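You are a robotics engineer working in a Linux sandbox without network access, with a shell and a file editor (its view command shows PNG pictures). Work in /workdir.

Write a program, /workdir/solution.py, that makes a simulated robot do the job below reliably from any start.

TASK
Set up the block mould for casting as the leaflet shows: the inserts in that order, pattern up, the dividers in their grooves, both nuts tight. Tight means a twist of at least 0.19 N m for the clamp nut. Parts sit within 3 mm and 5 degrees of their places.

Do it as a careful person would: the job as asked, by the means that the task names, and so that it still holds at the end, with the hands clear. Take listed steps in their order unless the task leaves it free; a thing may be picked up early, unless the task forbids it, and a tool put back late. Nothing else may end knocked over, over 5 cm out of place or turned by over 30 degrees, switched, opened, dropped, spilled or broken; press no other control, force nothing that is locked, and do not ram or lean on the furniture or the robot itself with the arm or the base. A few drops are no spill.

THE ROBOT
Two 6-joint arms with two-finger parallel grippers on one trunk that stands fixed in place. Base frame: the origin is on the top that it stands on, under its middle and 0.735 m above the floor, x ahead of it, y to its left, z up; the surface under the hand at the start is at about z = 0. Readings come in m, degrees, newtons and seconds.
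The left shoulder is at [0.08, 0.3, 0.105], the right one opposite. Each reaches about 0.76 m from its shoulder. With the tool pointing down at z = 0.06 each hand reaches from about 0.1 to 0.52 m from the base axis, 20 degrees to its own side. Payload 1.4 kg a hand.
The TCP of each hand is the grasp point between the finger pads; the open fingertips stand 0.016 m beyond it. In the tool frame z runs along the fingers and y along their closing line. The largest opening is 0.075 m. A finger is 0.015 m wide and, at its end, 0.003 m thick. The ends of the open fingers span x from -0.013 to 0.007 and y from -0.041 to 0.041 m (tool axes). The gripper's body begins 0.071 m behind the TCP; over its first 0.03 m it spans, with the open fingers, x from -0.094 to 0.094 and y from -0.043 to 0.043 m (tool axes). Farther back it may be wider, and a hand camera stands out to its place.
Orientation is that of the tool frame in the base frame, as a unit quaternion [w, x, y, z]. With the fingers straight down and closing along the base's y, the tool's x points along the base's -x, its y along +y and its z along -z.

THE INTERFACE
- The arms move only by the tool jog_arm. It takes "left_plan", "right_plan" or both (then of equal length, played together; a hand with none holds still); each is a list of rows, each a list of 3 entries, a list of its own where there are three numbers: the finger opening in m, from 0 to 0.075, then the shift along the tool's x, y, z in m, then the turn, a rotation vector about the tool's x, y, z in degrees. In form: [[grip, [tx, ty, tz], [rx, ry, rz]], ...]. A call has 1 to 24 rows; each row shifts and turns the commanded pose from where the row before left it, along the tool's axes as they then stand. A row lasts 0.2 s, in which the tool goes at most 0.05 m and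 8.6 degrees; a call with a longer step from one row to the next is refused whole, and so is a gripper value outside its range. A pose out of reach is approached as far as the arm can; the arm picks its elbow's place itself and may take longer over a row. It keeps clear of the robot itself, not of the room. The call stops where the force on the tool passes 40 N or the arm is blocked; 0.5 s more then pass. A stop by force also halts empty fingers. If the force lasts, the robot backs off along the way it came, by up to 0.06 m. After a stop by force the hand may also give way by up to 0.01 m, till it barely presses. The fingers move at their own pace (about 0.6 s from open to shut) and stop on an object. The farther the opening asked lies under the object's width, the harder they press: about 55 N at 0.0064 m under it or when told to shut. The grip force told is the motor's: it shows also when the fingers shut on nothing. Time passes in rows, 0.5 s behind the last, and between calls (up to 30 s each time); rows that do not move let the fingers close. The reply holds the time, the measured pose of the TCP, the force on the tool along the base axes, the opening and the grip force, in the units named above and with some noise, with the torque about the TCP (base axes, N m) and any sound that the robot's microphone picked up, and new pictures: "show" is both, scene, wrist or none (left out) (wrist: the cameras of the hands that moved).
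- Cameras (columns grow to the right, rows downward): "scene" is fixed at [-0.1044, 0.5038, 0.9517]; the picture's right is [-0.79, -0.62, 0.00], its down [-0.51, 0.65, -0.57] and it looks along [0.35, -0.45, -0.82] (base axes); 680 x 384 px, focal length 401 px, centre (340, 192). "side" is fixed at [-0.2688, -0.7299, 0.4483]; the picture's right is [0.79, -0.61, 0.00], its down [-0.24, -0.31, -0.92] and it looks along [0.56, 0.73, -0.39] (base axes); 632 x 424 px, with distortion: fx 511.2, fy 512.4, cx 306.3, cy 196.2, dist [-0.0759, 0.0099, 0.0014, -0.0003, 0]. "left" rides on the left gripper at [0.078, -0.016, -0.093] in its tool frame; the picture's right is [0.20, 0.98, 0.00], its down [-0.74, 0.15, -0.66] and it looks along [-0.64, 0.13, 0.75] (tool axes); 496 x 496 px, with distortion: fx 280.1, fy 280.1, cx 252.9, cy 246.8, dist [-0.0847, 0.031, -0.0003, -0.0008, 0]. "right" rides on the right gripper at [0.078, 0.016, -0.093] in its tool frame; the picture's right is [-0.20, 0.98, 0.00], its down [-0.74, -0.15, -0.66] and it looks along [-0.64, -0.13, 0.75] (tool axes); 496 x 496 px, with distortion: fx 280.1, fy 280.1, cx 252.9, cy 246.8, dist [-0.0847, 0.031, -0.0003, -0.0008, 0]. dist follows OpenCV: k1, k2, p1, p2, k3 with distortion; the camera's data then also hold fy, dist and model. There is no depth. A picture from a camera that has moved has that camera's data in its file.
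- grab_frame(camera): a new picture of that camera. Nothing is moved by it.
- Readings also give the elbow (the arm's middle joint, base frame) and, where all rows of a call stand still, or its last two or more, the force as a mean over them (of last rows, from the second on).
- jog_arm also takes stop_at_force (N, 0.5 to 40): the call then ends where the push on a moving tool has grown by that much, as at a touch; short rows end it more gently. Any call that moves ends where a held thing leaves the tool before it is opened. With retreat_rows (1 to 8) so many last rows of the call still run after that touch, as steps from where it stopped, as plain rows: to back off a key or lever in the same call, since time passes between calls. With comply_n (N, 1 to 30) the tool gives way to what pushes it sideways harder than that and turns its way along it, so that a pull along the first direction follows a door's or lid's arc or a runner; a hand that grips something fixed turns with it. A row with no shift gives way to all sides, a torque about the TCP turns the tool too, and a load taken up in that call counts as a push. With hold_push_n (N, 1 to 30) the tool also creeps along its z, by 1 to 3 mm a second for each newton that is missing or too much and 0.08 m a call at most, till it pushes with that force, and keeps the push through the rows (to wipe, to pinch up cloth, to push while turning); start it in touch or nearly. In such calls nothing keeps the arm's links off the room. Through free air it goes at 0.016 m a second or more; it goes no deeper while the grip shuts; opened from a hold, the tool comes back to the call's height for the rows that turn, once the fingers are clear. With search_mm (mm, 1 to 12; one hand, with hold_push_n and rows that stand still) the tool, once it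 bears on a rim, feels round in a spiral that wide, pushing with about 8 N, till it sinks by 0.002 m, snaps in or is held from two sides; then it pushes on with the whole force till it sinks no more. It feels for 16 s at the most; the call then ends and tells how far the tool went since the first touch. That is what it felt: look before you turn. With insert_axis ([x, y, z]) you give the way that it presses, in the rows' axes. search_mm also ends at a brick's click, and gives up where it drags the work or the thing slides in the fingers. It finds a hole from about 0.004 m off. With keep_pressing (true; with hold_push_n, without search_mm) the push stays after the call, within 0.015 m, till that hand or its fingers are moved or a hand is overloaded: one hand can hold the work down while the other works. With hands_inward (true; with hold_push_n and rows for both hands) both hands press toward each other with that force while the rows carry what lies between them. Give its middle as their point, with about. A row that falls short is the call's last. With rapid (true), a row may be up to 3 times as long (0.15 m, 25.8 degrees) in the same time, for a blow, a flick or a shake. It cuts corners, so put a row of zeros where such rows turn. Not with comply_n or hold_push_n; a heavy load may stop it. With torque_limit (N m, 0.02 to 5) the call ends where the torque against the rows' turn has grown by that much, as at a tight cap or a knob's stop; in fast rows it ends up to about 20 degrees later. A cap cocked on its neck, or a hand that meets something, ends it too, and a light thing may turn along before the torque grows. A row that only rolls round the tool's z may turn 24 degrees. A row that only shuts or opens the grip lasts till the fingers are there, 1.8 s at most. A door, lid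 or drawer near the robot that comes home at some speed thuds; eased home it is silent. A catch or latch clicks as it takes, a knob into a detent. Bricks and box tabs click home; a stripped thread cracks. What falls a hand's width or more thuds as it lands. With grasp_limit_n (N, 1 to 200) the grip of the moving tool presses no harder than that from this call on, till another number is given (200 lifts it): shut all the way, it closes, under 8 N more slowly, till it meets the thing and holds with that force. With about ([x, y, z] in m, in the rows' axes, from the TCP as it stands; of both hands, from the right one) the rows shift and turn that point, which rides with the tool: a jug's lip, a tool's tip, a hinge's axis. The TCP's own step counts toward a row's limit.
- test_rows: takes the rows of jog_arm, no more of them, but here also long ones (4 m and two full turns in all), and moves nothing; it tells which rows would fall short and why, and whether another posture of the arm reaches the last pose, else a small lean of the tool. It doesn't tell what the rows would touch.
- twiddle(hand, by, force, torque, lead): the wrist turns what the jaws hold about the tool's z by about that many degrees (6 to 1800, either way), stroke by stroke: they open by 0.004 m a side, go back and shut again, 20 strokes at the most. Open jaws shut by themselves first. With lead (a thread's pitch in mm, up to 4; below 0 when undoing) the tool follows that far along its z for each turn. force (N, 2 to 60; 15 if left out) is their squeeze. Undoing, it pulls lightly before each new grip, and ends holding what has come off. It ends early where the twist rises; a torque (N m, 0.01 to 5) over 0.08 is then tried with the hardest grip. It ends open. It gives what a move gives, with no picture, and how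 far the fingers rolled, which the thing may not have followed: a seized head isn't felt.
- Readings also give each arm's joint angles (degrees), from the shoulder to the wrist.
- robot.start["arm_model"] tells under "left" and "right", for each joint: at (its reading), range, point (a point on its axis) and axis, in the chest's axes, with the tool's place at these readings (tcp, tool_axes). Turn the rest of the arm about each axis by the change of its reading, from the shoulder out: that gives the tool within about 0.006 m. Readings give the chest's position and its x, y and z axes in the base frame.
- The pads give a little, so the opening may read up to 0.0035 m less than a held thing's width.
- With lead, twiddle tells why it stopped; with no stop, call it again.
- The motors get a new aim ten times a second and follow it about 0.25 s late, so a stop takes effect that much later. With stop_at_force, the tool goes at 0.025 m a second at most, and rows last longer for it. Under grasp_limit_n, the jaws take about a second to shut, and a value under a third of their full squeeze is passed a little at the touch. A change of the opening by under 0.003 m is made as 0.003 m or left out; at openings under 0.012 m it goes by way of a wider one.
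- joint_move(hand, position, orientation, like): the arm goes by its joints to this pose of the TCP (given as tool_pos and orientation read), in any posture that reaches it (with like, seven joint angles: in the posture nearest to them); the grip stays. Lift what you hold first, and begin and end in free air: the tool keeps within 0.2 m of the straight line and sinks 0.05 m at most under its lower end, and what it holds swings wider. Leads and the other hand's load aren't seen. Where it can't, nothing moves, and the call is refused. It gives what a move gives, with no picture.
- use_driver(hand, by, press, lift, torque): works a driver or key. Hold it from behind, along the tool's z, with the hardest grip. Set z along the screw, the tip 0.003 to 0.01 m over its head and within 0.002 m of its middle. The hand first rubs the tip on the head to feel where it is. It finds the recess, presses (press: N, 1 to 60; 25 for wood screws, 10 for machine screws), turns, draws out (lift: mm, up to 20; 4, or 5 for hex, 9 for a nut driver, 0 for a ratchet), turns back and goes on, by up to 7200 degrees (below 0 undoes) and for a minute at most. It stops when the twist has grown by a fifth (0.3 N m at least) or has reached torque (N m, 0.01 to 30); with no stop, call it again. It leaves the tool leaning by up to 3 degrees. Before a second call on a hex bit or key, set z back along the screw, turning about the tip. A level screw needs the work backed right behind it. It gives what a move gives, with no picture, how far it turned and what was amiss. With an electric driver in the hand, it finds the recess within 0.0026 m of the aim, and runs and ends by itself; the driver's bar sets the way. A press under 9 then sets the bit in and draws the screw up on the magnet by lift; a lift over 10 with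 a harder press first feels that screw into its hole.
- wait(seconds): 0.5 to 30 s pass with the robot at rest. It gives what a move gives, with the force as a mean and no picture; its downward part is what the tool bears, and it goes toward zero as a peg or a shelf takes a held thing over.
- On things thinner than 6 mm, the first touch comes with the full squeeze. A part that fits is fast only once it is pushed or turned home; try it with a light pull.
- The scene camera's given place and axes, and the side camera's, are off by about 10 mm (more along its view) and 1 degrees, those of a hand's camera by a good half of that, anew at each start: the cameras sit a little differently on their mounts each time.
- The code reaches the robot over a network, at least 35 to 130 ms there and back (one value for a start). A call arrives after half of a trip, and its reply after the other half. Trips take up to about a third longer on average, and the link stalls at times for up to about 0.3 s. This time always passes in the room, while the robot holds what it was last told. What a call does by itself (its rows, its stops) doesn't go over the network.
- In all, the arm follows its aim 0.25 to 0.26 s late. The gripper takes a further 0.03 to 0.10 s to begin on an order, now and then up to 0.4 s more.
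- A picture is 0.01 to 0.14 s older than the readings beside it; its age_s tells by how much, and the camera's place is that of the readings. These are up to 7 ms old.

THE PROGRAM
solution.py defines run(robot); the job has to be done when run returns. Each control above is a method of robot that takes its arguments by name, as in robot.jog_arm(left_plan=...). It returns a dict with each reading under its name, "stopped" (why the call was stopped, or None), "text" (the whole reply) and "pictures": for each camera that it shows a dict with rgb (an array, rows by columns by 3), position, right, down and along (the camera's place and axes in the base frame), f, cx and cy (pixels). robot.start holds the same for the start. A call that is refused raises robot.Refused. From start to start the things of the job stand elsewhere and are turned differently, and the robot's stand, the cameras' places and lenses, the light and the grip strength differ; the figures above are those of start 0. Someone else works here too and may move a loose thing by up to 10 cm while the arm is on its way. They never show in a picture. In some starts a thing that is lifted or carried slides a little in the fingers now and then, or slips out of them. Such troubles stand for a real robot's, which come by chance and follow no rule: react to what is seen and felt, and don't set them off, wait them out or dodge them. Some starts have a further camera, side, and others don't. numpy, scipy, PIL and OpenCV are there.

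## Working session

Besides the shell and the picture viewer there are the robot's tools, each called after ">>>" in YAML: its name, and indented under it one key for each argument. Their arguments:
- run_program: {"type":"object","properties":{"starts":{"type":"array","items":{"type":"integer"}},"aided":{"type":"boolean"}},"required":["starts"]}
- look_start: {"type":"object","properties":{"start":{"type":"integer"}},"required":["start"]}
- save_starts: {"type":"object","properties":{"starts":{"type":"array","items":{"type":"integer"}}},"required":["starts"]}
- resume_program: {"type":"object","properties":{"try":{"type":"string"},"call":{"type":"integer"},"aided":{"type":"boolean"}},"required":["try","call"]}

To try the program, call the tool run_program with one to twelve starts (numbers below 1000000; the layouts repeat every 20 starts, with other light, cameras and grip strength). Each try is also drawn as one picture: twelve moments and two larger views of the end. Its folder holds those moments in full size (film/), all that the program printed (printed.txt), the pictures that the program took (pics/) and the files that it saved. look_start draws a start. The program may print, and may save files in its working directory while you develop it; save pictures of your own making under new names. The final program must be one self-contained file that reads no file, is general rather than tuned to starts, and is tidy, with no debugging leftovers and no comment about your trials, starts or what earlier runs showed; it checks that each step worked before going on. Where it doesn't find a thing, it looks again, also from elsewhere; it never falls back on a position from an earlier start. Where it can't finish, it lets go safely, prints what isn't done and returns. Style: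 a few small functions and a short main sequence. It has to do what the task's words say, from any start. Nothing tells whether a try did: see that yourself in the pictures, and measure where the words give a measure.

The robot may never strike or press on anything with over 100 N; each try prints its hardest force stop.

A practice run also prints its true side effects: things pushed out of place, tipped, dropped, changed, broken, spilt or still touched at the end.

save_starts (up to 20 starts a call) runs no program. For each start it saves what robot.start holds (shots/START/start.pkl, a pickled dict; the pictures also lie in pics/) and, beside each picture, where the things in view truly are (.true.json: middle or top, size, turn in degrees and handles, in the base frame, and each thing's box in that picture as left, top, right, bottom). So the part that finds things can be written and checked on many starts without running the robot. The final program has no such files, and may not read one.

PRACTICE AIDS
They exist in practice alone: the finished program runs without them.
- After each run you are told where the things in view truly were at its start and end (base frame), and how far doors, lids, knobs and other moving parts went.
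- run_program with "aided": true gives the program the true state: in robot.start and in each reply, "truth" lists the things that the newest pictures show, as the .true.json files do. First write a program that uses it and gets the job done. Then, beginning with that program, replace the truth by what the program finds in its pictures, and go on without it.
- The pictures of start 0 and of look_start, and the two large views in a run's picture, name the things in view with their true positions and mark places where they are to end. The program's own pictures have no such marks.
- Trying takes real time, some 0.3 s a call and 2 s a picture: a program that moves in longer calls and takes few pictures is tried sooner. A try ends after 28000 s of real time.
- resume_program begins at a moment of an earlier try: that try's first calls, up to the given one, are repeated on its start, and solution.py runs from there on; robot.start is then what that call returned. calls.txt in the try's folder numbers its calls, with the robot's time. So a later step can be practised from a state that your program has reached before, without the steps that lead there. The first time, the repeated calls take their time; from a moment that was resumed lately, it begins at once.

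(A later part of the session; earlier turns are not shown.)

```bash
cd /workdir && cat src/f_cell.py src/f_search.py
```

```text
# ---------------------------------------------------------------- the workplace

class Part:
    def __init__(self, kind, pose, fit=0.0):
        self.kind, self.pose, self.fit, self.placed = kind, pose, fit, False

    @property
    def shape(self):
        return self.kind.shape.at(self.pose)

    @property
    def middle(self):
        return (self.pose @ self.kind.middle)[:3, 3]


class Cell:
    """The two arms and all that is known of the things before them."""

    def __init__(self, robot):
        self.arms = [Arm(robot, side) for side in ("left", "right")]
        self.plate, self.board, self.parts, self.working, self.hold = None, None, [], None, None
        DEV.cell = self  #dev

    def spare(self, kind):
        return [part for part in self.parts if part.kind is kind and not part.placed]

    def missing(self, kind):
        return kind.count - sum(part.kind is kind for part in self.parts)

    def fixture(self):
        """What the cameras take their bearings from. Once work on the plate begins, it may shift on the board."""
        placed, board = [part.shape for part in self.parts if part.placed], (SLAB + FITTINGS).at(self.board)
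        return sum(placed, PLATE.at(self.plate) + (board.bare() if placed else board))

    def loose(self, without=None):
        return sum((part.shape.bare() for part in self.parts if part is not without and not part.placed), Shape())

    def hiders(self, without=None):
        return self.fixture().bare() + self.loose(without)

    def furniture(self):
        """The table, the robot's mast and feet, and the space behind the board where the leaflet stands."""
        mast = np.mean([arm.stand - arm.foot for arm in self.arms], 0)
        shape = box((-300, 1000), (-900, 1100), (-50, 0), 500).bare() + drum(*mast / MM, (0, 300), 50).bare()
        for arm in self.arms:
            shape += drum(*arm.stand / MM, (0, 130), 42).bare()
        if self.plate is not None:
            corners = [(x, y, z) for x, z in ((222, -21), (345, 260), (500, 260), (500, -21)) for y in (-310, 230)]
            shape += solid(corners, 100).at(self.board)
        return shape

    def obstacles(self, without=None):
        known = Shape() if self.plate is None else self.hiders(without)
        return self.furniture() + known

    def look(self, arm):
        """A picture; where it shows the mould well, the arm learns from it."""
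        view = arm.picture()
        if self.plate is None or look_up(view.inside, view.pixels(carry(self.plate, PLATE.dots))).mean() < 0.3:
            return view
        for doubt in [spread(3, 3, 3, 1, 1, 1), spread(8, 8, 8, 2.5, 2.5, 2.5)][len(arm.sightings) < 3:]:
            match = Match(view, self.fixture(), arm.pose, doubt, self.loose())
            DEV.match(view, "fixture", match, self.fixture().at(match.motion), self.loose())  #dev
            if match.share > 0.5 and match.count > 80 and match.doubt[:3].max() < 1.5 * MM:
                view.move(inv(match.motion))
                arm.learn(view.camera)
                view.located = True
                break
        return view


def gap(shape, poses, obstacles):
    """The least distance between a shape at any of the poses and the obstacles."""
    least = 1.0
    reach = norm(shape.dots, axis=1).max() + 0.03
    for pose in np.reshape(poses, (-1, 4, 4)):
        near = obstacles.near(pose[:3, 3], reach)
        least = min(least, near.distance(carry(pose, shape.dots)).min(), shape.distance(carry(inv(pose), near.dots)).min(initial=1))
    return least


# ---------------------------------------------------------------- travelling

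def raised(arm, joints, body, height):
    """The joints for the hand lifted till all of it is above a height; it leans back where it has to."""
    pose = arm.pose_at(joints)
    swing = place_of(pose) @ turn("z", joints[0])
    leaned = swing @ turn("y", -np.arange(0, 45, 3)) @ inv(swing) @ pose
    rise = np.maximum(height - carry(leaned, body.dots)[..., 2].min(1), 0)
    options = arm.solve(shift(z=rise) @ leaned)
    return next((option for option in options if arm.margin(option) > 0), joints)


def travel(cell, arm, goal, held=None):
    """Moves to the joints, over the things on the board where the direct way is not clear."""
    if cell.working not in (None, arm):
        park(cell, cell.working)
    cell.working, body = arm, arm.body(max(arm.grip, arm.opening))
    if held:
        body += held.shape.bare().at(inv(arm.pose))
    obstacles, ways = cell.obstacles(held), []
    for height, drawn_in in ((-1, 0), (0.075, 0), (0.1, 0), (0.13, 0), (0.13, 25), (0.2, 25)):
        ends = [raised(arm, joints, body, height) for joints in (arm.joints, goal)]
        middle = np.clip(np.mean(ends, 0) + np.multiply(drawn_in, [0, -1, 0.6, 0, 0, 0]), LOWEST, HIGHEST)
        count = int(np.abs(ends[1] - ends[0]).max() / 5) + 2
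        path = np.r_[np.linspace(ends[0], middle, count), np.linspace(middle, ends[1], count)[1:]]
        ways.append((gap(body, arm.pose_at(path), obstacles), ends, middle))
        if ways[-1][0] > 14 * MM:
            break
    clearance, ends, middle = max(ways, key=lambda way: way[0])
    DEV.log("  travel", arm.side, len(ways), "clear %.0f" % (clearance * 1e3), goal)  #dev
    carried = inv(arm.pose) @ held.pose if held else None
    done = clearance > 2 * MM
    done = done and (np.allclose(ends[0], arm.joints, atol=0.1) or arm.glide(arm.pose_at(ends[0]), step=20 * MM))
    done = done and arm.follow([middle + arm.lag, ends[1] + arm.lag])
    done = done and (np.allclose(ends[1], goal, atol=0.1) or arm.glide(arm.pose_at(goal), step=15 * MM))
    if held:
        held.pose = arm.pose @ carried
    if not done:
        raise Trouble("the way is not clear")


def around(arm, swing, reach, height, yaw, pitch):
    """A hand pose by its bearing (outward is positive) and distance from the arm's foot."""
    return shift(*arm.stand) @ turn("z", swing * arm.outward) @ shift(reach, 0, height) @ hand_down(yaw * arm.outward, pitch)


def park(cell, arm):
    arm.fix = np.eye(4)
    travel(cell, arm, arm.solve(around(arm, 50, 0.25, 0.2, 0, 15)))
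    cell.working = None


def viewpoints(cell, arm, point, distance, yaws=(0, 30, -30, 60, -60, 90, -90)):
    """Reachable joints, the best first, from which the camera has a point in the free half of its picture."""
    bearing = yaw_of(point[:2] - arm.stand)
    body, obstacles = arm.body(WIDE_OPEN), cell.obstacles()
    for pitch, ahead in ((5, 22), (15, 22), (25, 25), (35, 28)):
        for yaw in yaws:
            hand = hand_down(bearing + yaw, pitch)
            eye = point - distance * (hand @ turn("y", -ahead))[:3, 2]
            pose = shift(*eye) @ hand @ inv(place_of(arm.plain_mount))
            if arm.margin(arm.solve(pose)) > 0 and gap(body, pose, obstacles) > 20 * MM:
                yield arm.solve(pose)


# ---------------------------------------------------------------- finding the mould and the loose parts

FAR_VIEWS = [(swing, 0.34, 0.22, 0, 22) for swing in (-45, 0, 45)]
SURVEY = [(swing, 0.24, 0.16, -75, 10) for swing in (100, 60, 20, -20, -55)] + FAR_VIEWS
OTHER_VIEWS = ([(swing, 0.3, 0.15, 0, 10) for swing in (70, 25, -20, -60)]
               + [(swing, 0.26, 0.15, 80, 10) for swing in (-85, -50, -10, 30, 70)])
FLOORS = np.r_[PLATE_TOP + np.array([48, 40, 14, 0]) * MM, BOARD_TOP, 0.0]


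def patches(mask):
    """The pixels of each connected patch, the largest first."""
    count, labels = cv2.connectedComponents(cv2.morphologyEx(np.uint8(mask), cv2.MORPH_OPEN, np.ones((3, 3))))
    return sorted((np.argwhere(labels == label)[:, ::-1] for label in range(1, count)), key=len, reverse=True)


def plate_in(view):
    """The pose of the mould's base plate, found by its orange strip, or None."""
    matches = []
    for pixels in patches(cv2.morphologyEx(view.tint(BROWN), cv2.MORPH_CLOSE, np.ones((5, 5))) * view.free)[:5]:
        middle, (length, width), yaw = cv2.minAreaRect(np.float32(view.points_at(pixels, PLATE_TOP)[:, :2]))
        for side in (0, 180) if 0.17 < max(length, width) < 0.33 and min(length, width) < 0.06 else ():
            guess = shift(*middle, PLATE_TOP) @ turn("z", yaw + side + 90 * (length > width)) @ shift(64 * MM)
            for doubt in (spread(8, 8, 20, 3, 3, 3), spread(4, 4, 8, 1.5, 1.5, 1.5)):
                match = Match(view, PLATE.at(guess), place_of(guess) @ inv(place_of(view.camera)) @ view.camera, doubt)
                guess = match.motion @ guess
            DEV.match(view, "plate", match, PLATE.at(guess), Shape())  #dev
            matches.append((match.share * min(1, match.count / 200), guess))
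    fit, pose = max(matches, key=lambda entry: entry[0], default=(0, None))
    return pose if fit > 0.65 else None


def go_and_look(cell, arm, joints):
    """A picture from a posture, or None where the arm cannot get there."""
    try:
        if arm.margin(joints) < 0:
            return None
        arm.grip, arm.fix = WIDE_OPEN, np.eye(4)
        travel(cell, arm, joints)
    except Trouble:
        return None
    arm.mount_known = arm.mount_known or arm.find_mount()
    return cell.look(arm)


def take_bearings(cell, arm):
    """Finds the base plate, and looks at it from several sides to learn the arm's errors and the colour of grey."""
    for stop in FAR_VIEWS + OTHER_VIEWS:
        view = go_and_look(cell, arm, arm.solve(around(arm, *stop)))
        seen = view and plate_in(view)
        if seen is not None:
            break
    else:
        raise Trouble("the mould base was not found")
    if cell.plate is None:
        cell.board = cell.plate = shift(*seen[:2, 3], PLATE_TOP) @ turn("z", yaw_of(seen[:, 0]))
    arm.sightings = []
    arm.learn(cell.plate @ inv(seen) @ view.camera)
    bare = carry(seen, np.array([(55, y, 0) for y in range(-110, 111, 10)]) * MM)
    arm.grey = arm.grey + np.clip(np.median(look_up(view.chroma, view.pixels(bare)), 0), -0.08, 0.08)
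    for yaws, distance in (((0, 20, -20), 0.26), ((55, 35, 20), 0.24), ((0, 20, -20), 0.19), ((-55, -35, -20), 0.24)):
        for joints in itertools.islice(viewpoints(cell, arm, cell.plate[:3, 3], distance, yaws), 1):
            go_and_look(cell, arm, joints)
    DEV.log("BEARINGS", arm.side, len(arm.sightings), arm.mount_known, arm.errors[:6], arm.errors[12:] * 1e3, arm.grey)  #dev


def guesses(view, kind, tint, middle):
    """For each way the part can lie and each quarter turn, the pose that best fills a patch of its colour."""
    random = np.random.default_rng(0)
    soft = np.where(view.free, cv2.GaussianBlur(tint, None, 1.5), np.float32(0.45))
    dots = kind.shape.dots[random.permutation(len(kind.shape.dots))[:60]]
    found = []
    for rest, quarter in itertools.product(kind.rests, QUARTERS):
        best = np.array([[*middle[:2], quarter]])
        for width in (1, 0.4, 0.15):
            tries = np.resize(best, (400, 3)) + width * random.uniform(-1, 1, (400, 3)) * [kind.length / 3, kind.length / 3, 45]
            poses = shift(*tries.T[:2], middle[2]) @ turn("z", tries[:, 2]) @ rest
            score = look_up(soft, view.pixels(carry(poses, dots))).mean(1)
            best = tries[np.argsort(-score)[:5]]
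        found.append((score.max(), poses[score.argmax()]))
    top = max(score for score, _ in found)
    return [pose for score, pose in found if score > max(0.4, top - 0.15)]


def by_colour(cell, view, kind):
    """The loose parts of a kind that a picture shows, as (pose, fit)."""
    tint, hiders, size = view.tint(kind.colours) * view.free, cell.fixture().bare(), np.sort(np.ptp(kind.shape.dots, axis=0))
    tint[view.covered_by(carry(cell.plate, STRIP.dots), 3)] = 0
    for _ in range(6):
        for pixels in patches(tint)[:1]:
            spots = view.points_at(pixels.mean(0), FLOORS[:, None] + kind.middle[2, 3]) - kind.middle[2, 3] * UP
            spot, fits = next(iter(spots[hiders.distance(spots - MM * UP) < 0]), spots[-1]), []
            distance, before_leaflet = norm(spot - view.eye), (inv(cell.board) @ shift(*spot))[0, 3] < 0.24
            if len(pixels) * (distance / view.focal) ** 2 > 0.2 * size[0] * size[2] and distance < 0.5 and before_leaflet:
                tilt = 1.5 if kind.length > 0.1 else 9
                fits = [measure(view, kind, pose, spread(3, 3, 3, tilt, tilt, tilt + 1), hiders)
                        for pose in guesses(view, kind, tint, spot)]
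            pose, fit = max(fits, key=lambda entry: entry[1], default=(None, 0))
            if fit > 0.45:
                tint[view.covered_by(carry(pose, kind.shape.dots), 3)] = 0
                yield pose, fit
            else:
                tint[tuple(pixels.T[::-1])] = 0


def in_rack(cell, view, kind):
    """The dividers that a picture shows in the slots of the rack, as (pose, fit)."""
    slots = cell.board @ shift(RACK_X * MM, np.multiply(RACK_Y, MM), -12 * MM)
    for index, slot in enumerate(slots):
        if norm(slot[:3, 3] - view.eye) < 0.45 and look_up(view.free, view.pixels(carry(slot, kind.shape.dots))).mean() > 0.9:
            others = sum((kind.shape.bare().at(other) for other in np.delete(slots, index, 0)), cell.fixture().bare())
            pose, fit = measure(view, kind, slot, spread(5, 5, 2, 1, 1, 1.5), others)
            if fit > 0.6:
                yield pose, fit


def take_in(cell, view, kind):
    """Adds what a picture shows to the known parts; of two sightings of one part the better stays."""
    for pose, fit in (by_colour if kind.colours else in_rack)(cell, view, kind):
        seen = Part(kind, pose, fit - 0.5 * norm(pose[:3, 3] - view.eye))
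        same = [part for part in cell.parts if part.kind is kind and part.shape.distance(seen.middle) < 14 * MM]
        DEV.log("  seen v%d" % view.n, kind.name, "%.2f %.2f" % (fit, seen.fit), "tilt %.0f" % tilt_of(pose), len(same), DEV.true(seen))  #dev
        if all(not part.placed and part.fit < seen.fit for part in same):
            cell.parts = [part for part in cell.parts if part not in same] + [seen]
    for part in sorted(cell.spare(kind), key=lambda part: part.fit)[:max(0, -cell.missing(kind))]:
        cell.parts.remove(part)


def survey(cell, arm, kinds, stops):
    for joints in stops:
        view = go_and_look(cell, arm, joints)
        for kind in kinds if view else ():
            take_in(cell, view, kind)


def search(cell, kind, arm=None, near=None):
    """Looks for the missing parts of a kind: round a point first, then everywhere."""
    stops = [] if arm is None else [(arm, joints) for yaws in ((0, 25, -25), (60, 40), (-60, -40))
                                    for joints in itertools.islice(viewpoints(cell, arm, near, 0.26, yaws), 1)]
    stops += [(arm, arm.solve(around(arm, *stop))) for views in (OTHER_VIEWS, SURVEY) for arm in cell.arms for stop in views]
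    for arm, joints in stops:
        if cell.missing(kind):
            survey(cell, arm, [kind], [joints])
    if not cell.spare(kind):
        raise Trouble("no %s was found" % kind.name)


def find_again(cell, arm, part):
    cell.parts = [other for other in cell.parts if other is not part]
    search(cell, part.kind, arm, part.middle)
```

```bash
cd /workdir && cat src/g_plan.py src/h_act.py
```

```text
# ---------------------------------------------------------------- choosing a grasp

ROOM_TO_GRASP, ROOM_TO_RELEASE = 18 * MM, 2.5 * MM
TOO_AWKWARD, DETOUR = 6, 12
BULGES = np.array([(x, y, z) for x, z in ((-94, -60), (100, -100)) for y in (-40, 40)]) * MM


def strain(arm, poses, lift):
    """How hard hand poses, and the way straight up from them, are on the arm; infinite out of reach."""
    margin = np.minimum(arm.margin(arm.solve(poses)), arm.margin(arm.solve(shift(z=lift) @ poses)))
    off_the_floor = carry(poses, BULGES)[..., 2].min(-1) > BOARD_TOP + 3 * MM
    return np.where((margin > 3) & off_the_floor, 6 / np.maximum(margin, 3), np.inf)


def crowding(arm, pose, opening, obstacles):
    """How near the hand comes to things at a pose and on the way down to it; infinite where it would touch."""
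    room = gap(arm.body(opening), shift(z=np.array([0, 12, 30]) * MM) @ pose, obstacles)
    return np.inf if room < 0.3 * MM else 3 * max(0.0, 1 - room / (7 * MM))


def taking(cell, kind, poses):
    """The cost of grasping a part at poses, by arm and grasp."""
    return np.stack([strain(arm, poses[..., None, :, :] @ kind.grasps, 40 * MM) for arm in cell.arms], -2)


def seating(cell, kind, goal):
    """The cost of holding a part at its goal, by twin of the goal, arm and grasp."""
    hands, awkward = goal @ kind.twins[:, None] @ kind.grasps, np.where(kind.awkward < TOO_AWKWARD, kind.awkward, np.inf)
    return np.stack([strain(arm, hands, kind.sink + 14 * MM) + awkward for arm in cell.arms], -2)


def best_move(cell, part, costs, targets):
    """Of the cheapest carries (by target, arm and grasp), the one that also leaves the hand most room."""
    kind, best = part.kind, (np.inf, None, None, None)
    at_start, at_end, picks, tries = cell.obstacles(), cell.obstacles(part), {}, 0
    for t, a, g in zip(*np.unravel_index(np.argsort(costs, axis=None), costs.shape)):
        if costs[t, a, g] + 0.7 >= best[0] or tries > 400:
            break
        arm, grasp = cell.arms[a], kind.grasps[g]
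        if (a, g) not in picks:
            picks[a, g] = crowding(arm, part.pose @ grasp, kind.width + ROOM_TO_GRASP, at_start)
        if costs[t, a, g] + picks[a, g] < best[0]:
            cost = costs[t, a, g] + picks[a, g] + crowding(arm, targets[t] @ grasp, kind.width + ROOM_TO_RELEASE, at_end)
            best, tries = min(best, (cost, arm, grasp, targets[t]), key=lambda move: move[0]), tries + 1
    return best


def direct_move(cell, part, goal):
    return best_move(cell, part, taking(cell, part.kind, part.pose) + seating(cell, part.kind, goal), goal @ part.kind.twins)


def detour(cell, part, goal):
    """The best carry to a free place on the board from which the goal can be reached. A nut rights itself there."""
    kind, taken = part.kind, cell.loose(part) + PLATE.at(cell.plate) + FITTINGS.at(cell.board)
    first, last, costs, targets = taking(cell, kind, part.pose), seating(cell, kind, goal).min(0), [], []
    for x, y, yaw in itertools.product(range(-120, 161, 40), range(-360, 361, 60), range(0, 360, 30)):
        spot = cell.board @ shift(x * MM, y * MM, -12 * MM) @ turn("z", yaw)
        footprint = carry(spot, carry(kind.rests[0], kind.shape.dots[::3]) * [1, 1, 0])
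        on_board = SLAB.distance(carry(inv(cell.board), footprint) - 4 * MM * UP).max() < 0
        if on_board and taken.distance(footprint + 4 * MM * UP).min() > 22 * MM:
            onward = (taking(cell, kind, spot @ kind.rests[0]) + last).min()
            for lean in (0, 22, -22, 90) if kind is NUT and tilt_of(part.pose) > 30 else (0,):
                targets.append(spot @ kind.leaning(lean))
                costs.append(first + taking(cell, kind, targets[-1]) + kind.awkward / 2 + onward + DETOUR * (lean == 90))
    return best_move(cell, part, np.reshape(costs, (-1,) + first.shape), targets)


def choose(cell, kind, goals):
    """The part for the first of the goals, such that the others fit the other goals."""
    parts = cell.spare(kind)
    costs = [[min(DETOUR, (taking(cell, kind, part.pose) + seating(cell, kind, goal)).min()) for part in parts]
             for goal in goals[:len(parts)]]
    return parts[linear_sum_assignment(costs)[1][0]]


# ---------------------------------------------------------------- a part in the hand

THREAD_BEGINS = 6.5 * MM
TIPS = np.array([[0, -0.02, 0.016], [0, 0.02, 0.016]])


class Hold:
    """A part between the fingers. The pads leave it free only to slide along them and to pivot."""

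    def __init__(self, cell, arm, part, grasp):
        self.cell, self.arm, self.part, self.origin = cell, arm, part, part.pose
        self.grasp = grasp @ FINGERTIP @ turn("x", np.degrees(np.arcsin(grasp[2, 1]))) @ inv(FINGERTIP)
        self.expected = self.in_hand = self.squared(inv(arm.pose) @ part.pose)

    def squared(self, in_hand):
        return from_step(to_step(in_hand @ self.grasp) * [1, 0, 1, 0, 1, 0]) @ inv(self.grasp)

    @property
    def pose(self):
        self.part.pose = self.arm.pose @ self.in_hand
        return self.part.pose

    def hand_for(self, poses):
        return poses @ inv(self.in_hand)

    @property
    def firm(self):
        return self.arm.grip == 0 and -4.5 * MM < self.arm.opening - self.part.kind.width < 2 * MM

    def check(self, moved=True):
        if not self.firm:
            raise Trouble("the %s is not in the fingers" % self.part.kind.name)
        if not moved:
            raise Trouble("the arm was stopped")

    def glance(self, touched=False):
        """Measures where the part is, in the hand and against the mould."""
        arm, kind, squash = self.arm, self.part.kind, np.eye(4)
        self.part.pose, view = self.pose, self.cell.look(arm)
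        if kind in INSERTS:
            closing = self.in_hand[1, :3]
            squash[:3, :3] += ((arm.opening + 0.7 * MM) / kind.width - 1) * np.outer(closing, closing)
        fits = []
        for slide, pivot in ((1.2, 4 if touched else 1.2), (5, 7)):
            pose, fit = measure(view, kind, arm.pose @ self.expected @ squash, spread(slide, 0.25, slide * 0.7, 0.3, pivot, 0.3),
                                self.cell.hiders(self.part), arm.pose @ PADS)
            fits.append((fit, inv(arm.pose) @ pose @ inv(squash)))
        slid = fits[1][0] > fits[0][0] + 0.08
        self.fit, self.in_hand = fits[1] if slid else fits[0]
        if slid or touched:
            self.expected = self.squared(self.in_hand)
        self.pose  #dev
        DEV.log("   held fit %.2f %.2f" % (fits[0][0], fits[1][0]), "v%d" % view.n, int(view.located), to_step(self.in_hand @ self.grasp) * U, DEV.true(self.part))  #dev
        return view

    def carry_to(self, pose):
        self.part.pose = self.pose
        travel(self.cell, self.arm, self.arm.reach(self.hand_for(pose)), self.part)
        self.check()

    def align(self, pose, tolerance):
        """Brings the part, by eye, to a pose in free air."""
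        dots = self.part.kind.shape.dots
        for _ in range(4):
            self.glance()
            points, hand = carry(self.in_hand, dots[dots[:, 2] < MM]), self.hand_for(pose)
            miss = self.arm.miss(hand, points, 0.3)
            DEV.log("  off", to_step(inv(pose) @ self.pose) * U, miss * 1e3)  #dev
            if miss < 1.3 * tolerance:
                break
            if miss > 3 * MM:
                self.arm.glide(hand)
            self.arm.settle(hand, points, tolerance, 2, 0.3)
            self.check()

    def height(self, target):
        return (inv(target) @ self.pose)[2, 3]

    def work_down(self, target, sway, until=0.0):
        """Sways the part down toward the target in short pushes. False where it is stuck above it."""
        stuck = 0
        while stuck < 4:
            before = self.height(target)
            push = (6 + 3 * stuck) * MM
            ends = shift(z=np.array([before, before - push])) @ self.hand_for(target)
            self.check(self.arm.shimmy(ends, shift(z=before) @ target, sway * (1 + 0.4 * stuck), push / 7.5))
            after = self.height(target)
            DEV.log("   down", stuck, to_step(inv(target) @ self.pose) * U, self.arm.reply[self.arm.side + "_contact_force"])  #dev
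            stuck = stuck + 1 if before - after < 2 * MM else 0
            if after < until - 4 * MM or stuck and after < until + 4 * MM:
                return True
        return False

    def let_go(self):
        arm = self.arm
        arm.relax()
        self.part.pose = self.pose
        arm.set_grip(min(self.part.kind.width + 12 * MM, 54 * MM))
        arm.glide(shift(z=35 * MM) @ arm.pose)

    def set_down(self, target):
        self.carry_to(shift(z=25 * MM) @ target)
        self.work_down(target, spread(0, 1 if self.part.kind is DIVIDER else 0, 0, 0, 0, 0), until=-2 * MM)
        self.let_go()


def inspect(cell, arm, part):
    """Measures a part from above. False if it lies quite otherwise than was thought."""
    kind, view, hiders = part.kind, cell.look(arm), cell.hiders(part)
    tilt = 0.7 if kind.length > 0.055 else 5
    pose, fit = max((measure(view, kind, part.pose, spread(slide, slide, 2.5, tilt, tilt, 2.5), hiders) for slide in (3, 8)),
                    key=lambda entry: entry[1])
    rivals = [entry for entry in (by_colour(cell, view, kind) if kind.colours else ())
              if norm((entry[0] @ kind.middle)[:3, 3] - part.middle) < 25 * MM]
    if kind is RAIL:
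        rivals.append(measure(view, kind, pose @ kind.middle @ HALF_TURN @ inv(kind.middle), spread(1, 3, 1, 1, 1, 1), hiders))
    rival, rival_fit = max(rivals, key=lambda entry: entry[1], default=(None, 0))
    DEV.log("  inspect v%d fit %.2f" % (view.n, fit), np.array([entry[1] for entry in rivals]), to_step(inv(part.pose) @ pose) * U)  #dev
    if max(fit, rival_fit) < 0.5:
        raise Trouble("the %s is not where it was" % kind.name)
    same = fit > rival_fit - 0.06
    part.pose = pose if same else rival
    return same


def pick(cell, arm, part, grasp):
    """Takes a part and lifts it. None if a close look calls for another grasp."""
    kind = part.kind

    def above(clearance):
        hand = part.pose @ grasp
        return shift(z=part.shape.dots[:, 2].max() + clearance - (hand @ FINGERTIP)[2, 3]) @ hand

    arm.grip, arm.fix = kind.width + ROOM_TO_GRASP, np.eye(4)
    travel(cell, arm, arm.reach(above(26 * MM)))
    if not inspect(cell, arm, part):
        return None
    arm.glide(above(8 * MM))
    view = cell.look(arm)
    tilt = 0.5 if kind.length > 0.055 else 2
    part.pose, fit = measure(view, kind, part.pose, spread(2, 2, 1.5, tilt, tilt, 1), cell.hiders(part))
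    DEV.log("  pick v%d fit %.2f" % (view.n, fit), "tilt %.0f" % tilt_of(part.pose), DEV.true(part))  #dev
    if fit < 0.5:
        raise Trouble("the %s is not where it was" % kind.name)
    target = part.pose @ grasp
    if arm.miss(above(8 * MM), TIPS, 0) > 3 * MM:
        arm.glide(above(8 * MM))
    if arm.glide(target):
        arm.settle(target, TIPS, 1.8 * MM, 2)
    if arm.miss(target, TIPS) > 5 * MM:
        raise Trouble("the fingers met something")
    hold = cell.hold = Hold(cell, arm, part, grasp)
    arm.set_grip(0.0, grasp_limit_n=kind.squeeze)
    DEV.log("  closed %.1f" % (arm.opening * 1e3), arm.reply[arm.side + "_gripper_force"], to_step(hold.in_hand @ grasp) * U)  #dev
    hold.check()
    hold.check(arm.glide(shift(z=25 * MM) @ arm.pose))
    hold.glance()
    return hold


# ---------------------------------------------------------------- seating the parts

def tipped(corner, x, y, z, about_x, about_y):
    """A part tipped about a bottom corner, so that this is lowest, and shifted; all in millimetres and degrees."""
    pivot = shift(*np.multiply(corner, MM))
    return pivot @ shift(x * MM, y * MM, z * MM) @ turn("y", about_y) @ turn("x", -about_x) @ inv(pivot)


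def seat_insert(hold, goal, target):
    """Dips one corner into the pocket, slides it against both walls and lays the insert flat."""
    over, dipped, slid, flat = (goal @ tipped((24.5, 24.5, 0), aside, aside, z, tilt, tilt) @ inv(goal) @ target
                                for aside, z, tilt in ((-2, 9, 3.5), (-2, 0, 3.5), (4, -1, 3.5), (4, -3, 0)))
    hold.align(over, 1.3 * MM)
    hold.check(hold.arm.glide(*hold.hand_for(np.array([dipped, slid, flat])), step=2 * MM))
    hold.glance(touched=True)
    return hold.height(target) < 2.2 * MM


def seat_on_posts(hold, goal, target):
    """Threads a rail or a bar on its stud and posts. A rail is kept outward, clear of the inserts."""
    sink, sway = hold.part.kind.sink, spread(1.3, 1.3, 0, 0, 0, 0.6)
    outward = shift(2 * MM if hold.part.kind is RAIL else 0)
    hold.align(shift(z=sink + 6 * MM) @ target, 1 * MM)
    return hold.work_down(target, sway, until=sink - 12 * MM) and hold.work_down(target @ outward, sway / 2)


def seat_divider(hold, goal, target):
    """Sways the corner next to the camera into its groove, slides it home and tips the other end in."""
    near = goal if (inv(goal) @ hold.hand_for(target))[0, 0] > 0 else goal @ HALF_TURN
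    over, dipped, slid, level, sunk = (near @ tipped((30, 0, 0), x, 0, z, 0, tilt) @ inv(near) @ target
                                       for x, z, tilt in ((-2.5, 46, 7), (-2.5, 33, 7), (3, 33, 7), (3, 32, 0), (2, 27, 0)))
    hold.align(over, 1 * MM)
    corner, arm = near @ shift(30 * MM, 0, 40 * MM), hold.arm
    hold.check(arm.shimmy(hold.hand_for(np.array([over, dipped])), corner, spread(0, 2.5, 0, 0, 0, 0), 0.55 * MM))
    hold.check(arm.shimmy(hold.hand_for(np.array([dipped, slid, level, sunk])), corner, spread(0, 1, 0, 0, 0, 1.5), 0.8 * MM))
    hold.glance(touched=True)
    DEV.log("  sunk", DEV.true(hold.part, target))  #dev
    return hold.height(target) < 36 * MM and hold.work_down(target, spread(0.5, 1, 0, 0, 0.5, 0.5))


def seat_nut(hold, goal, target):
    """Slips the nut over the end of its stud, as far as the thread begins."""
    hold.align(shift(z=NUT.sink + 4 * MM) @ target, 0.8 * MM)
    hold.work_down(target, spread(0.8, 0.8, 0, 0, 0, 0), until=THREAD_BEGINS)
    hold.glance(touched=True)
    return hold.height(target) < THREAD_BEGINS + 3 * MM


def seat(hold, goal, target):
    kind = hold.part.kind
    method = {RAIL: seat_on_posts, BAR: seat_on_posts, DIVIDER: seat_divider, NUT: seat_nut}.get(kind, seat_insert)
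    over = shift(z=kind.sink + 13 * MM) @ target
    hold.carry_to(over)
    for _ in range(6):
        if method(hold, goal, target):
            return hold.let_go()
        DEV.log("RETRY", kind.name, DEV.true(hold.part, target))  #dev
        hold.check(hold.arm.glide(hold.hand_for(over), step=5 * MM))
        hold.glance(touched=True)
    raise Trouble("the %s does not go in" % kind.name)


def confirm(cell, arm, part, target):
    """Looks whether a part that was let go sits in its place."""
    kind, view, hiders = part.kind, cell.look(arm), cell.hiders(part)
    target = shift(z=THREAD_BEGINS) @ target if kind is NUT else target
    level, level_fit = measure(view, kind, target, spread(0.6, 0.6, 0.3, 0.05, 0.05, 0.4), hiders)
    part.pose, fit = measure(view, kind, target, spread(1, 1, 2 + kind.sink / MM / 8, 2, 2, 1), hiders)
    proud = carry(inv(target) @ part.pose, kind.shape.dots)[:, 2] - kind.shape.dots[:, 2]
    DEV.log("RESULT", kind.name, "v%d %.2f %.2f proud %.1f" % (view.n, level_fit, fit, proud.max() * 1e3), to_step(inv(target) @ part.pose) * U, DEV.true(part, target))  #dev
    if max(fit, level_fit) < 0.35:
        raise Trouble("the %s is not in its place" % kind.name)
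    part.placed = proud.max() < (1.6 if kind in INSERTS else 7) * MM or level_fit > fit - 0.02
    if part.placed:
        part.pose = level if kind in (RAIL, BAR) else target
```

```bash
cd /workdir && cat src/i_nut.py src/z_main.py dev/devlog.py build.py tsurv.py lg.sh ov.py
```

```text
# ---------------------------------------------------------------- tightening a nut

TIGHT = 0.45  # N m as read: the 0.19 that is asked for, the friction of the joints and a margin
NUT_OPENING = 38 * MM


def best_sweep(cell, nut, goal):
    """The arm and the longest row of hand poses, clockwise about the stud, that it reaches with room to spare."""
    sweeps, obstacles = [], cell.obstacles(nut)
    for arm, pitch in itertools.product(cell.arms, (0, 7, 14, 21, 28, 35)):
        yaws = yaw_of(goal[:2, 3] - arm.stand) + np.arange(88, -89, -8)
        hands = place_of(goal) @ grasps([(0, 0)], yaws, 11.5, [pitch], point=PADS)[0]
        good = (strain(arm, hands, 25 * MM) < 1) & [gap(arm.body(NUT_OPENING), hand, obstacles) > MM for hand in hands]
        runs, count = ndimage.label(good)
        sweeps += [((runs == run).sum() - pitch / 5, arm, hands[runs == run]) for run in range(1, count + 1)]
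    if not sweeps:
        raise Trouble("the nut is out of reach")
    return max(sweeps, key=lambda sweep: sweep[0])[1:]


def grip_nut(cell, arm, nut, goal, hand, squeeze):
    """Shuts the fingers on a nut on its stud; returns how high the nut stands above its seat."""
    nut.pose, _ = measure(cell.look(arm), NUT, nut.pose, spread(0.3, 0.3, 0.5, 0.1, 0.1, 0.1), cell.hiders(nut))
    lift = shift(z=np.clip((inv(goal) @ nut.pose)[2, 3], 0, THREAD_BEGINS))
    nut.pose = lift @ goal
    if arm.miss(lift @ hand, TIPS) > 4 * MM:
        arm.glide(lift @ hand)
    arm.settle(lift @ hand, TIPS, 2.2 * MM, 2)
    arm.set_grip(0.0, grasp_limit_n=squeeze)
    if abs(arm.opening - NUT.width) > 4.5 * MM:
        raise Trouble("the nut is not in the fingers")
    return lift


def wrench(arm, goal, sweep):
    """Turns the gripped nut degree by degree. True once the twist says that it is tight."""
    start = arm.pose
    for angle in range(1, min(40, 8 * len(sweep) - 8)):
        arm.follow([arm.reach(goal @ turn("z", -angle) @ inv(goal) @ start) + arm.lag] * 2)
        DEV.log("   wrench", angle, arm.reply[arm.side + "_moment"])  #dev
        if arm.reply[arm.side + "_moment"][2] > TIGHT:
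            return True
    return False


def tighten(cell, nut, goal):
    """Runs a nut down its thread stroke by stroke, and pulls it tight."""
    arm, sweep = best_sweep(cell, nut, goal)
    DEV.log("SWEEP", arm.side, len(sweep), "pitch %.0f" % (180 - tilt_of(sweep[0])))  #dev
    arm.grip, nut.placed, snug, tight = NUT_OPENING, False, False, False
    travel(cell, arm, arm.reach(shift(z=25 * MM) @ sweep[0]))
    for _ in range(12 + 500 // len(sweep)):
        hands = grip_nut(cell, arm, nut, goal, sweep[0], 200 if snug else 25) @ sweep
        if snug:
            snug, tight = False, wrench(arm, goal, sweep)
        else:
            snug = not arm.glide(*hands[1:], step=20 * MM, torque_limit=0.2)
        DEV.log("  stroke h %.1f" % ((inv(goal) @ nut.pose)[2, 3] * 1e3), snug, tight, "%.1f" % (arm.opening * 1e3), arm.reply["time_s"], DEV.true(nut))  #dev
        arm.relax()
        arm.set_grip(NUT_OPENING)
        if tight:
            break
        reached = norm(to_step(inv(arm.pose) @ hands)[:, 3:], axis=1).argmin()
        arm.glide(*hands[reached::-1], step=20 * MM)
    arm.glide(shift(z=30 * MM) @ arm.pose)
    nut.placed = True
    if not tight or (inv(goal) @ nut.pose)[2, 3] > 3.5 * MM:
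        raise Trouble("the nut did not come tight on the bar")


# ---------------------------------------------------------------- the job

STEPS = ([(kind, shift(0, y * MM, -4 * MM)) for kind, y in zip(INSERTS, POCKETS_Y)]
         + [(RAIL, turn("z", side) @ shift(POST_X * MM)) for side in (0, 180)]
         + [(DIVIDER, shift(0, y * MM)) for y in GROOVES_Y]
         + [(kind, shift(x * MM, 0, z * MM)) for kind, z in ((BAR, 40), (NUT, 48)) for x in (POST_X, -POST_X)])


def get_ready(cell):
    for arm in cell.arms:
        park(cell, arm)
    for arm in cell.arms:
        take_bearings(cell, arm)
        survey(cell, arm, KINDS, [arm.solve(around(arm, *stop)) for stop in SURVEY[::-1]])
    for kind in KINDS:
        search(cell, kind)


def free_hand(cell):
    """After trouble: puts back what is still held, opens the fingers and lifts the hand."""
    arm, hold, cell.hold = cell.working, cell.hold, None
    try:
        if hold and hold.firm:
            hold.set_down(hold.origin)
    except Trouble:
        DEV.log("TROUBLE in putting back")  #dev
        pass
    if arm:
        arm.set_grip(min(arm.opening + 10 * MM, WIDE_OPEN))
        arm.follow([raised(arm, arm.joints, arm.body(arm.grip), 0.11) + arm.lag])


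def install(cell, kind, places):
    """Brings a part of a kind to the first of the places, and returns it."""
    for _ in range(10):
        goals = cell.plate @ np.array(places)
        part = choose(cell, kind, goals)
        _, arm, grasp, target = direct_move(cell, part, goals[0])
        direct = arm is not None
        if not direct:
            _, arm, grasp, target = detour(cell, part, goals[0])
        DEV.log("PLAN", kind.name, direct, arm and arm.side, arm and to_step(grasp) * U, arm and to_step(target) * U)  #dev
        try:
            if arm is None:
                raise Trouble("the %s cannot be reached" % kind.name)
            hold = pick(cell, arm, part, grasp)
            if hold and direct:
                seat(hold, goals[0], target)
                confirm(cell, arm, part, target)
            elif hold:
                hold.set_down(target)
                find_again(cell, arm, part)
        except Trouble as trouble:
            DEV.log("TROUBLE", trouble, DEV.true(part))  #dev
            free_hand(cell)
            find_again(cell, arm, part)
        if part.placed:
            return part
    raise Trouble("the %s could not be placed" % kind.name)


def work(cell, steps):
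    """Does the steps, and strikes each from the list when it is done."""
    while steps:
        kind, place = steps[0]
        part = install(cell, kind, [place for other, place in steps if other is kind])
        if kind is NUT:
            tighten(cell, part, cell.plate @ place)
        steps.pop(0)
        DEV.save(cell, "%d %s" % (len(STEPS) - len(steps), kind.name))  #dev


def run(robot):
    cell, steps = Cell(robot), list(STEPS)
    try:
        get_ready(cell)
        DEV.ready(cell)  #dev
        work(cell, steps)
        print("The mould is set up.")
    except (Trouble, robot.Refused) as trouble:
        print("Stopped: %s. Not done: %s." % (trouble, ", ".join(kind.name for kind, _ in steps)))
        free_hand(cell)
    if cell.working:
        park(cell, cell.working)
import pickle,time
class Dev:
    def __init__(s): s.views=[];s.f=None;s.robot=None;s.tag=''
    def log(s,*a):
        if s.f is None: s.f=open('log.txt','w')
        print(*a,file=s.f,flush=True)
    def view(s,arm,view,picture):
        p={k:v for k,v in picture.items() if k!='rgb'}
        view.n=len(s.views)
        cv2.imwrite('v%03d.png'%view.n,picture['rgb'][...,::-1])
        s.views.append(dict(n=view.n,side=arm.side,picture=p,camera=view.camera.copy(),pose=arm.pose,joints=arm.joints,reading=arm.reading,opening=arm.opening,tag=s.tag,plate=s.cell and s.cell.plate,base=s.base,grey=arm.grey,parts=[(KINDS.index(p.kind),p.pose,p.placed) for p in (s.cell.parts if s.cell else [])],truth=s.truth,time=arm.reply['time_s'],errors=arm.errors.copy(),matches=[]))
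        view.rec=s.views[-1]
    quiet=False;truth=None
    frame=np.eye(4);cell=None;base=None
    def true(s,part,ref=None):
        if not s.truth or s.cell is None or s.cell.plate is None: return ''
        ts=[t for t in s.truth if KN.get(t['name']) is part.kind]
        if not ts: return 'TRUE ?'
        F=s.cell.plate@inv(shift(*s.base['centre'][:2],PLATE_TOP)@turn('z',s.base['yaw']+90))
        cs=carry(F,np.array([t['centre'] for t in ts]));i=norm(cs-part.middle,axis=1).argmin();t=ts[i]
        ref=part.pose if ref is None else ref
        c=(ref@part.kind.middle)[:3,3]+[0,0,.0006*(part.kind in INSERTS)]
        yaw=yaw_of((inv(F)@ref)[:,0]);per={RAIL:360,BAR:180,DIVIDER:180}.get(part.kind,90)
        return 'TRUE %s tilt %s'%((s.cell.plate[:3,:3].T@(cs[i]-c)*1e3).round(1),t.get('tilt'))+('' if part.kind is NUT else ' dyaw %.1f'%((t['yaw']-90-yaw+per/2)%per-per/2))
    def ready(s,cell):
        s.log('PLATE',cell.plate[:3,3],yaw_of(cell.plate[:,0]),s.base and s.base['centre'])
        keep,s.truth=s.truth,s.robot.start.get('truth')
        for p in sorted(cell.parts,key=lambda p:p.kind.name): s.log('KNOWN',p.kind.name,'%.2f tilt %.0f'%(p.fit,tilt_of(p.pose)),s.true(p))
        s.truth=keep;s.save(cell,'0 ready')
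    def match(s,view,name,m,shape,hiders):
        if s.quiet or not hasattr(view,'rec') or 'run' in view.rec: return
        L=view.lines(shape,hiders)
        view.rec['matches'].append((name,view.pixels(L.mean(1)).astype(np.float32) if len(L) else np.zeros((0,2)),m.share))
        s.log('   v%d %s n%d %.2f'%(view.n,name,m.count,m.share),m.step*m.spread*U,'+-',m.doubt*U)
    def save(s,cell,name):
        st=dict(plate=cell.plate,parts=[(KINDS.index(p.kind),p.pose,p.fit,p.placed) for p in cell.parts],arms=[{k:v for k,v in vars(a).items() if k not in('robot',)} for a in cell.arms],extra={k:v for k,v in vars(cell).items() if k not in('plate','parts','arms','hold','working')},working=cell.working and cell.arms.index(cell.working))
        pickle.dump(st,open('ck%d.pkl'%s.robot.calls,'wb'));s.log('CHECKPOINT',name,'call',s.robot.calls,'t',max(a.reply['time_s'] for a in cell.arms))
    def restore(s,robot,path):
        st=pickle.load(open(path,'rb'));c=Cell.__new__(Cell);c.plate=st['plate'];c.parts=[];c.arms=[];vars(c).update(st['extra'])
        for k,pose,fit,placed in st['parts']:
            c.parts.append(Part(KINDS[k],pose,fit));c.parts[-1].placed=placed
        for d in st['arms']:
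            a=Arm.__new__(Arm);vars(a).update(d);a.robot=robot;c.arms.append(a)
        c.hold=None;c.working=None if st['working'] is None else c.arms[st['working']];s.cell=c
        for a in c.arms: a.note(robot.start)
        return c
    def jog(s,arm,rows,options):
        r=arm.reply
        if r['stopped'] or set(options)-{'grasp_limit_n','torque_limit'}: s.log('  jog',arm.side,len(rows),{k:(np.round(v,2).tolist()) for k,v in options.items()},'F',r[arm.side+'_contact_force'],'t',r['time_s'],'|',r['stopped'],' / '.join(l for l in r['text'].splitlines() if not l.startswith(('left_','right_','time_s','chest','truth')))[:500])
        if 'sound' in r['text'] or 'heard' in r['text']: s.log('  SOUND',[l for l in r['text'].splitlines() if 'sound' in l or 'heard' in l])
        if 'out of reach' in r['text']: s.log('  OUT OF REACH',arm.side,arm.joints)
    def take(s,truth):
        s.truth=truth;s.base=next((t for t in truth if t['name']=='mould base'),s.base)
    def dump(s): pickle.dump(s.views,open('views.pkl','wb'))
DEV=Dev()
np.set_printoptions(precision=2,suppress=True,linewidth=170)
U=np.array([1e3,1e3,1e3,1,1,1])
class Counter:
    def __init__(s,robot): s._r=robot;s.calls=0;s.start=robot.start;s.Refused=robot.Refused;robot.start.get('truth') and (DEV.take(robot.start['truth']),pickle.dump(robot.start['truth'],open('truth.pkl','wb')))
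    def __getattr__(s,n):
        f=getattr(s._r,n)
        def g(**k):
            s.calls+=1;r=f(**k)
            if r.get('truth'): DEV.take(r['truth'])
            return r
        return g
KN={'flower insert':INSERTS[0],'pyramid insert':INSERTS[1],'ring insert':INSERTS[2],'grooved rail':RAIL,'clamp bar':BAR,'clamp nut':NUT,'divider':DIVIDER}
"""build.py [dev main file | final]"""
import sys,glob,re
arg=sys.argv[1] if len(sys.argv)>1 else None
files=sorted(glob.glob('src/[a-y]_*.py'))
s=''.join(open(f).read() for f in files)
if arg=='final':
    s+=open('src/z_main.py').read()
    s=''.join(l for l in s.splitlines(True) if '#dev' not in l)
else:
    s+=open('src/z_main.py').read() if glob.glob('src/z_main.py') else ''
    s+='\n'+open('dev/devlog.py').read()
    if arg: s+='\n'+open(arg).read()
    s+='''
_run=run
def run(robot):
    robot=DEV.robot=Counter(robot)
    try: _run(robot)
    except Exception:
        import traceback;DEV.log(traceback.format_exc());print('EXC')
    finally: DEV.dump()
'''
open('solution.py','w').write(s)
compile(s,'solution.py','exec');print(len(s.splitlines()),'lines')
from lib import *
exec(open('src/z_main.py').read())
DB=pickle.load(open('db.pkl','rb'))
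DEV.quiet=True;DEV.log=lambda *a:None
for run in sys.argv[1:]:
    class Rb: start=pickle.load(open('shots/%s/start.pkl'%run,'rb'))
    run='008_start'+run
    tr=pickle.load(open(f'runs/{run}/truth.pkl','rb'));DEV.take(tr);b=DEV.base['centre']
    c=Cell(Rb);c.board=c.plate=shift(b[0],b[1],PLATE_TOP);t0=time.time();o=[]
    for r in load(run):
        if r['tag']=='survey' and r['reading'][2,3]>.19:
            v=mkview(r);v.chroma-=[.03,-.06];p=plate_in(v);o.append('-' if p is None else str((to_step(inv(c.plate)@p)*U).round().astype(int)))
    print(run,o,time.time()-t0)
    for r in DB:
        if r['run']!=run or r['tag']!='survey': continue
        v=mkview(r,r['best']);v.chroma-=[.03,-.06]
        for k in KINDS: take_in(c,v,k)
    print(' | '.join('%s %.2f t%.0f %s'%(p.kind.name[:3],p.fit,tilt_of(p.pose),DEV.true(p)[5:].replace('  ',' ')) for p in sorted(c.parts,key=lambda p:p.kind.name)),time.time()-t0)
#!/bin/bash
# lg.sh run from-regex grep-regex lines
sed -n "/${2:-PLAN}/,\$p" runs/$1/log.txt | grep -E "${3:-.}" | sed -E 's/ +/ /g; s/\[ /\[/g; s/ \]/\]/g; s/([0-9]\.[0-9])[0-9]+( |\]|$)/\1\2/g; s/ \+- .*//' | cut -c1-${W:-130} | head -${4:-60}
"""ov.py run cols zoom crop n n n : overlay the logged matches"""
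from lib import *
R=load(sys.argv[1]);z=float(sys.argv[3]);crop=int(sys.argv[4]);ims=[]
for n in sys.argv[5:]:
    r=R[int(n)];v=mkview(r)
    im=cv2.resize((255*(v.rgb[...,::-1].clip(0,255)/255)**.7).astype(np.uint8),None,fx=z,fy=z,interpolation=cv2.INTER_CUBIC)
    for k,(name,P,sh) in enumerate(r['matches']):
        for p in (P+.5)*z-.5: cv2.circle(im,tuple(int(x) for x in np.rint(p*8)),5,(0,255,0) if name=='fixture' else [(255,255,0),(0,255,255),(255,0,255)][k%3],-1,cv2.LINE_AA,3)
    if crop:
        c=v.pixels(carry(r['pose'],np.array([[0,0,.025]])))[0]*z;h=int(crop*z/2);x,y=np.clip(c-h,0,SIZE*z-2*h).astype(int);im=im[y:y+2*h,x:x+2*h].copy()
    else: im=im[:int(420*z)].copy()
    cv2.putText(im,n,(4,16),0,.6,(255,255,255),2);ims.append(im)
mont(ims,int(sys.argv[2]))
```

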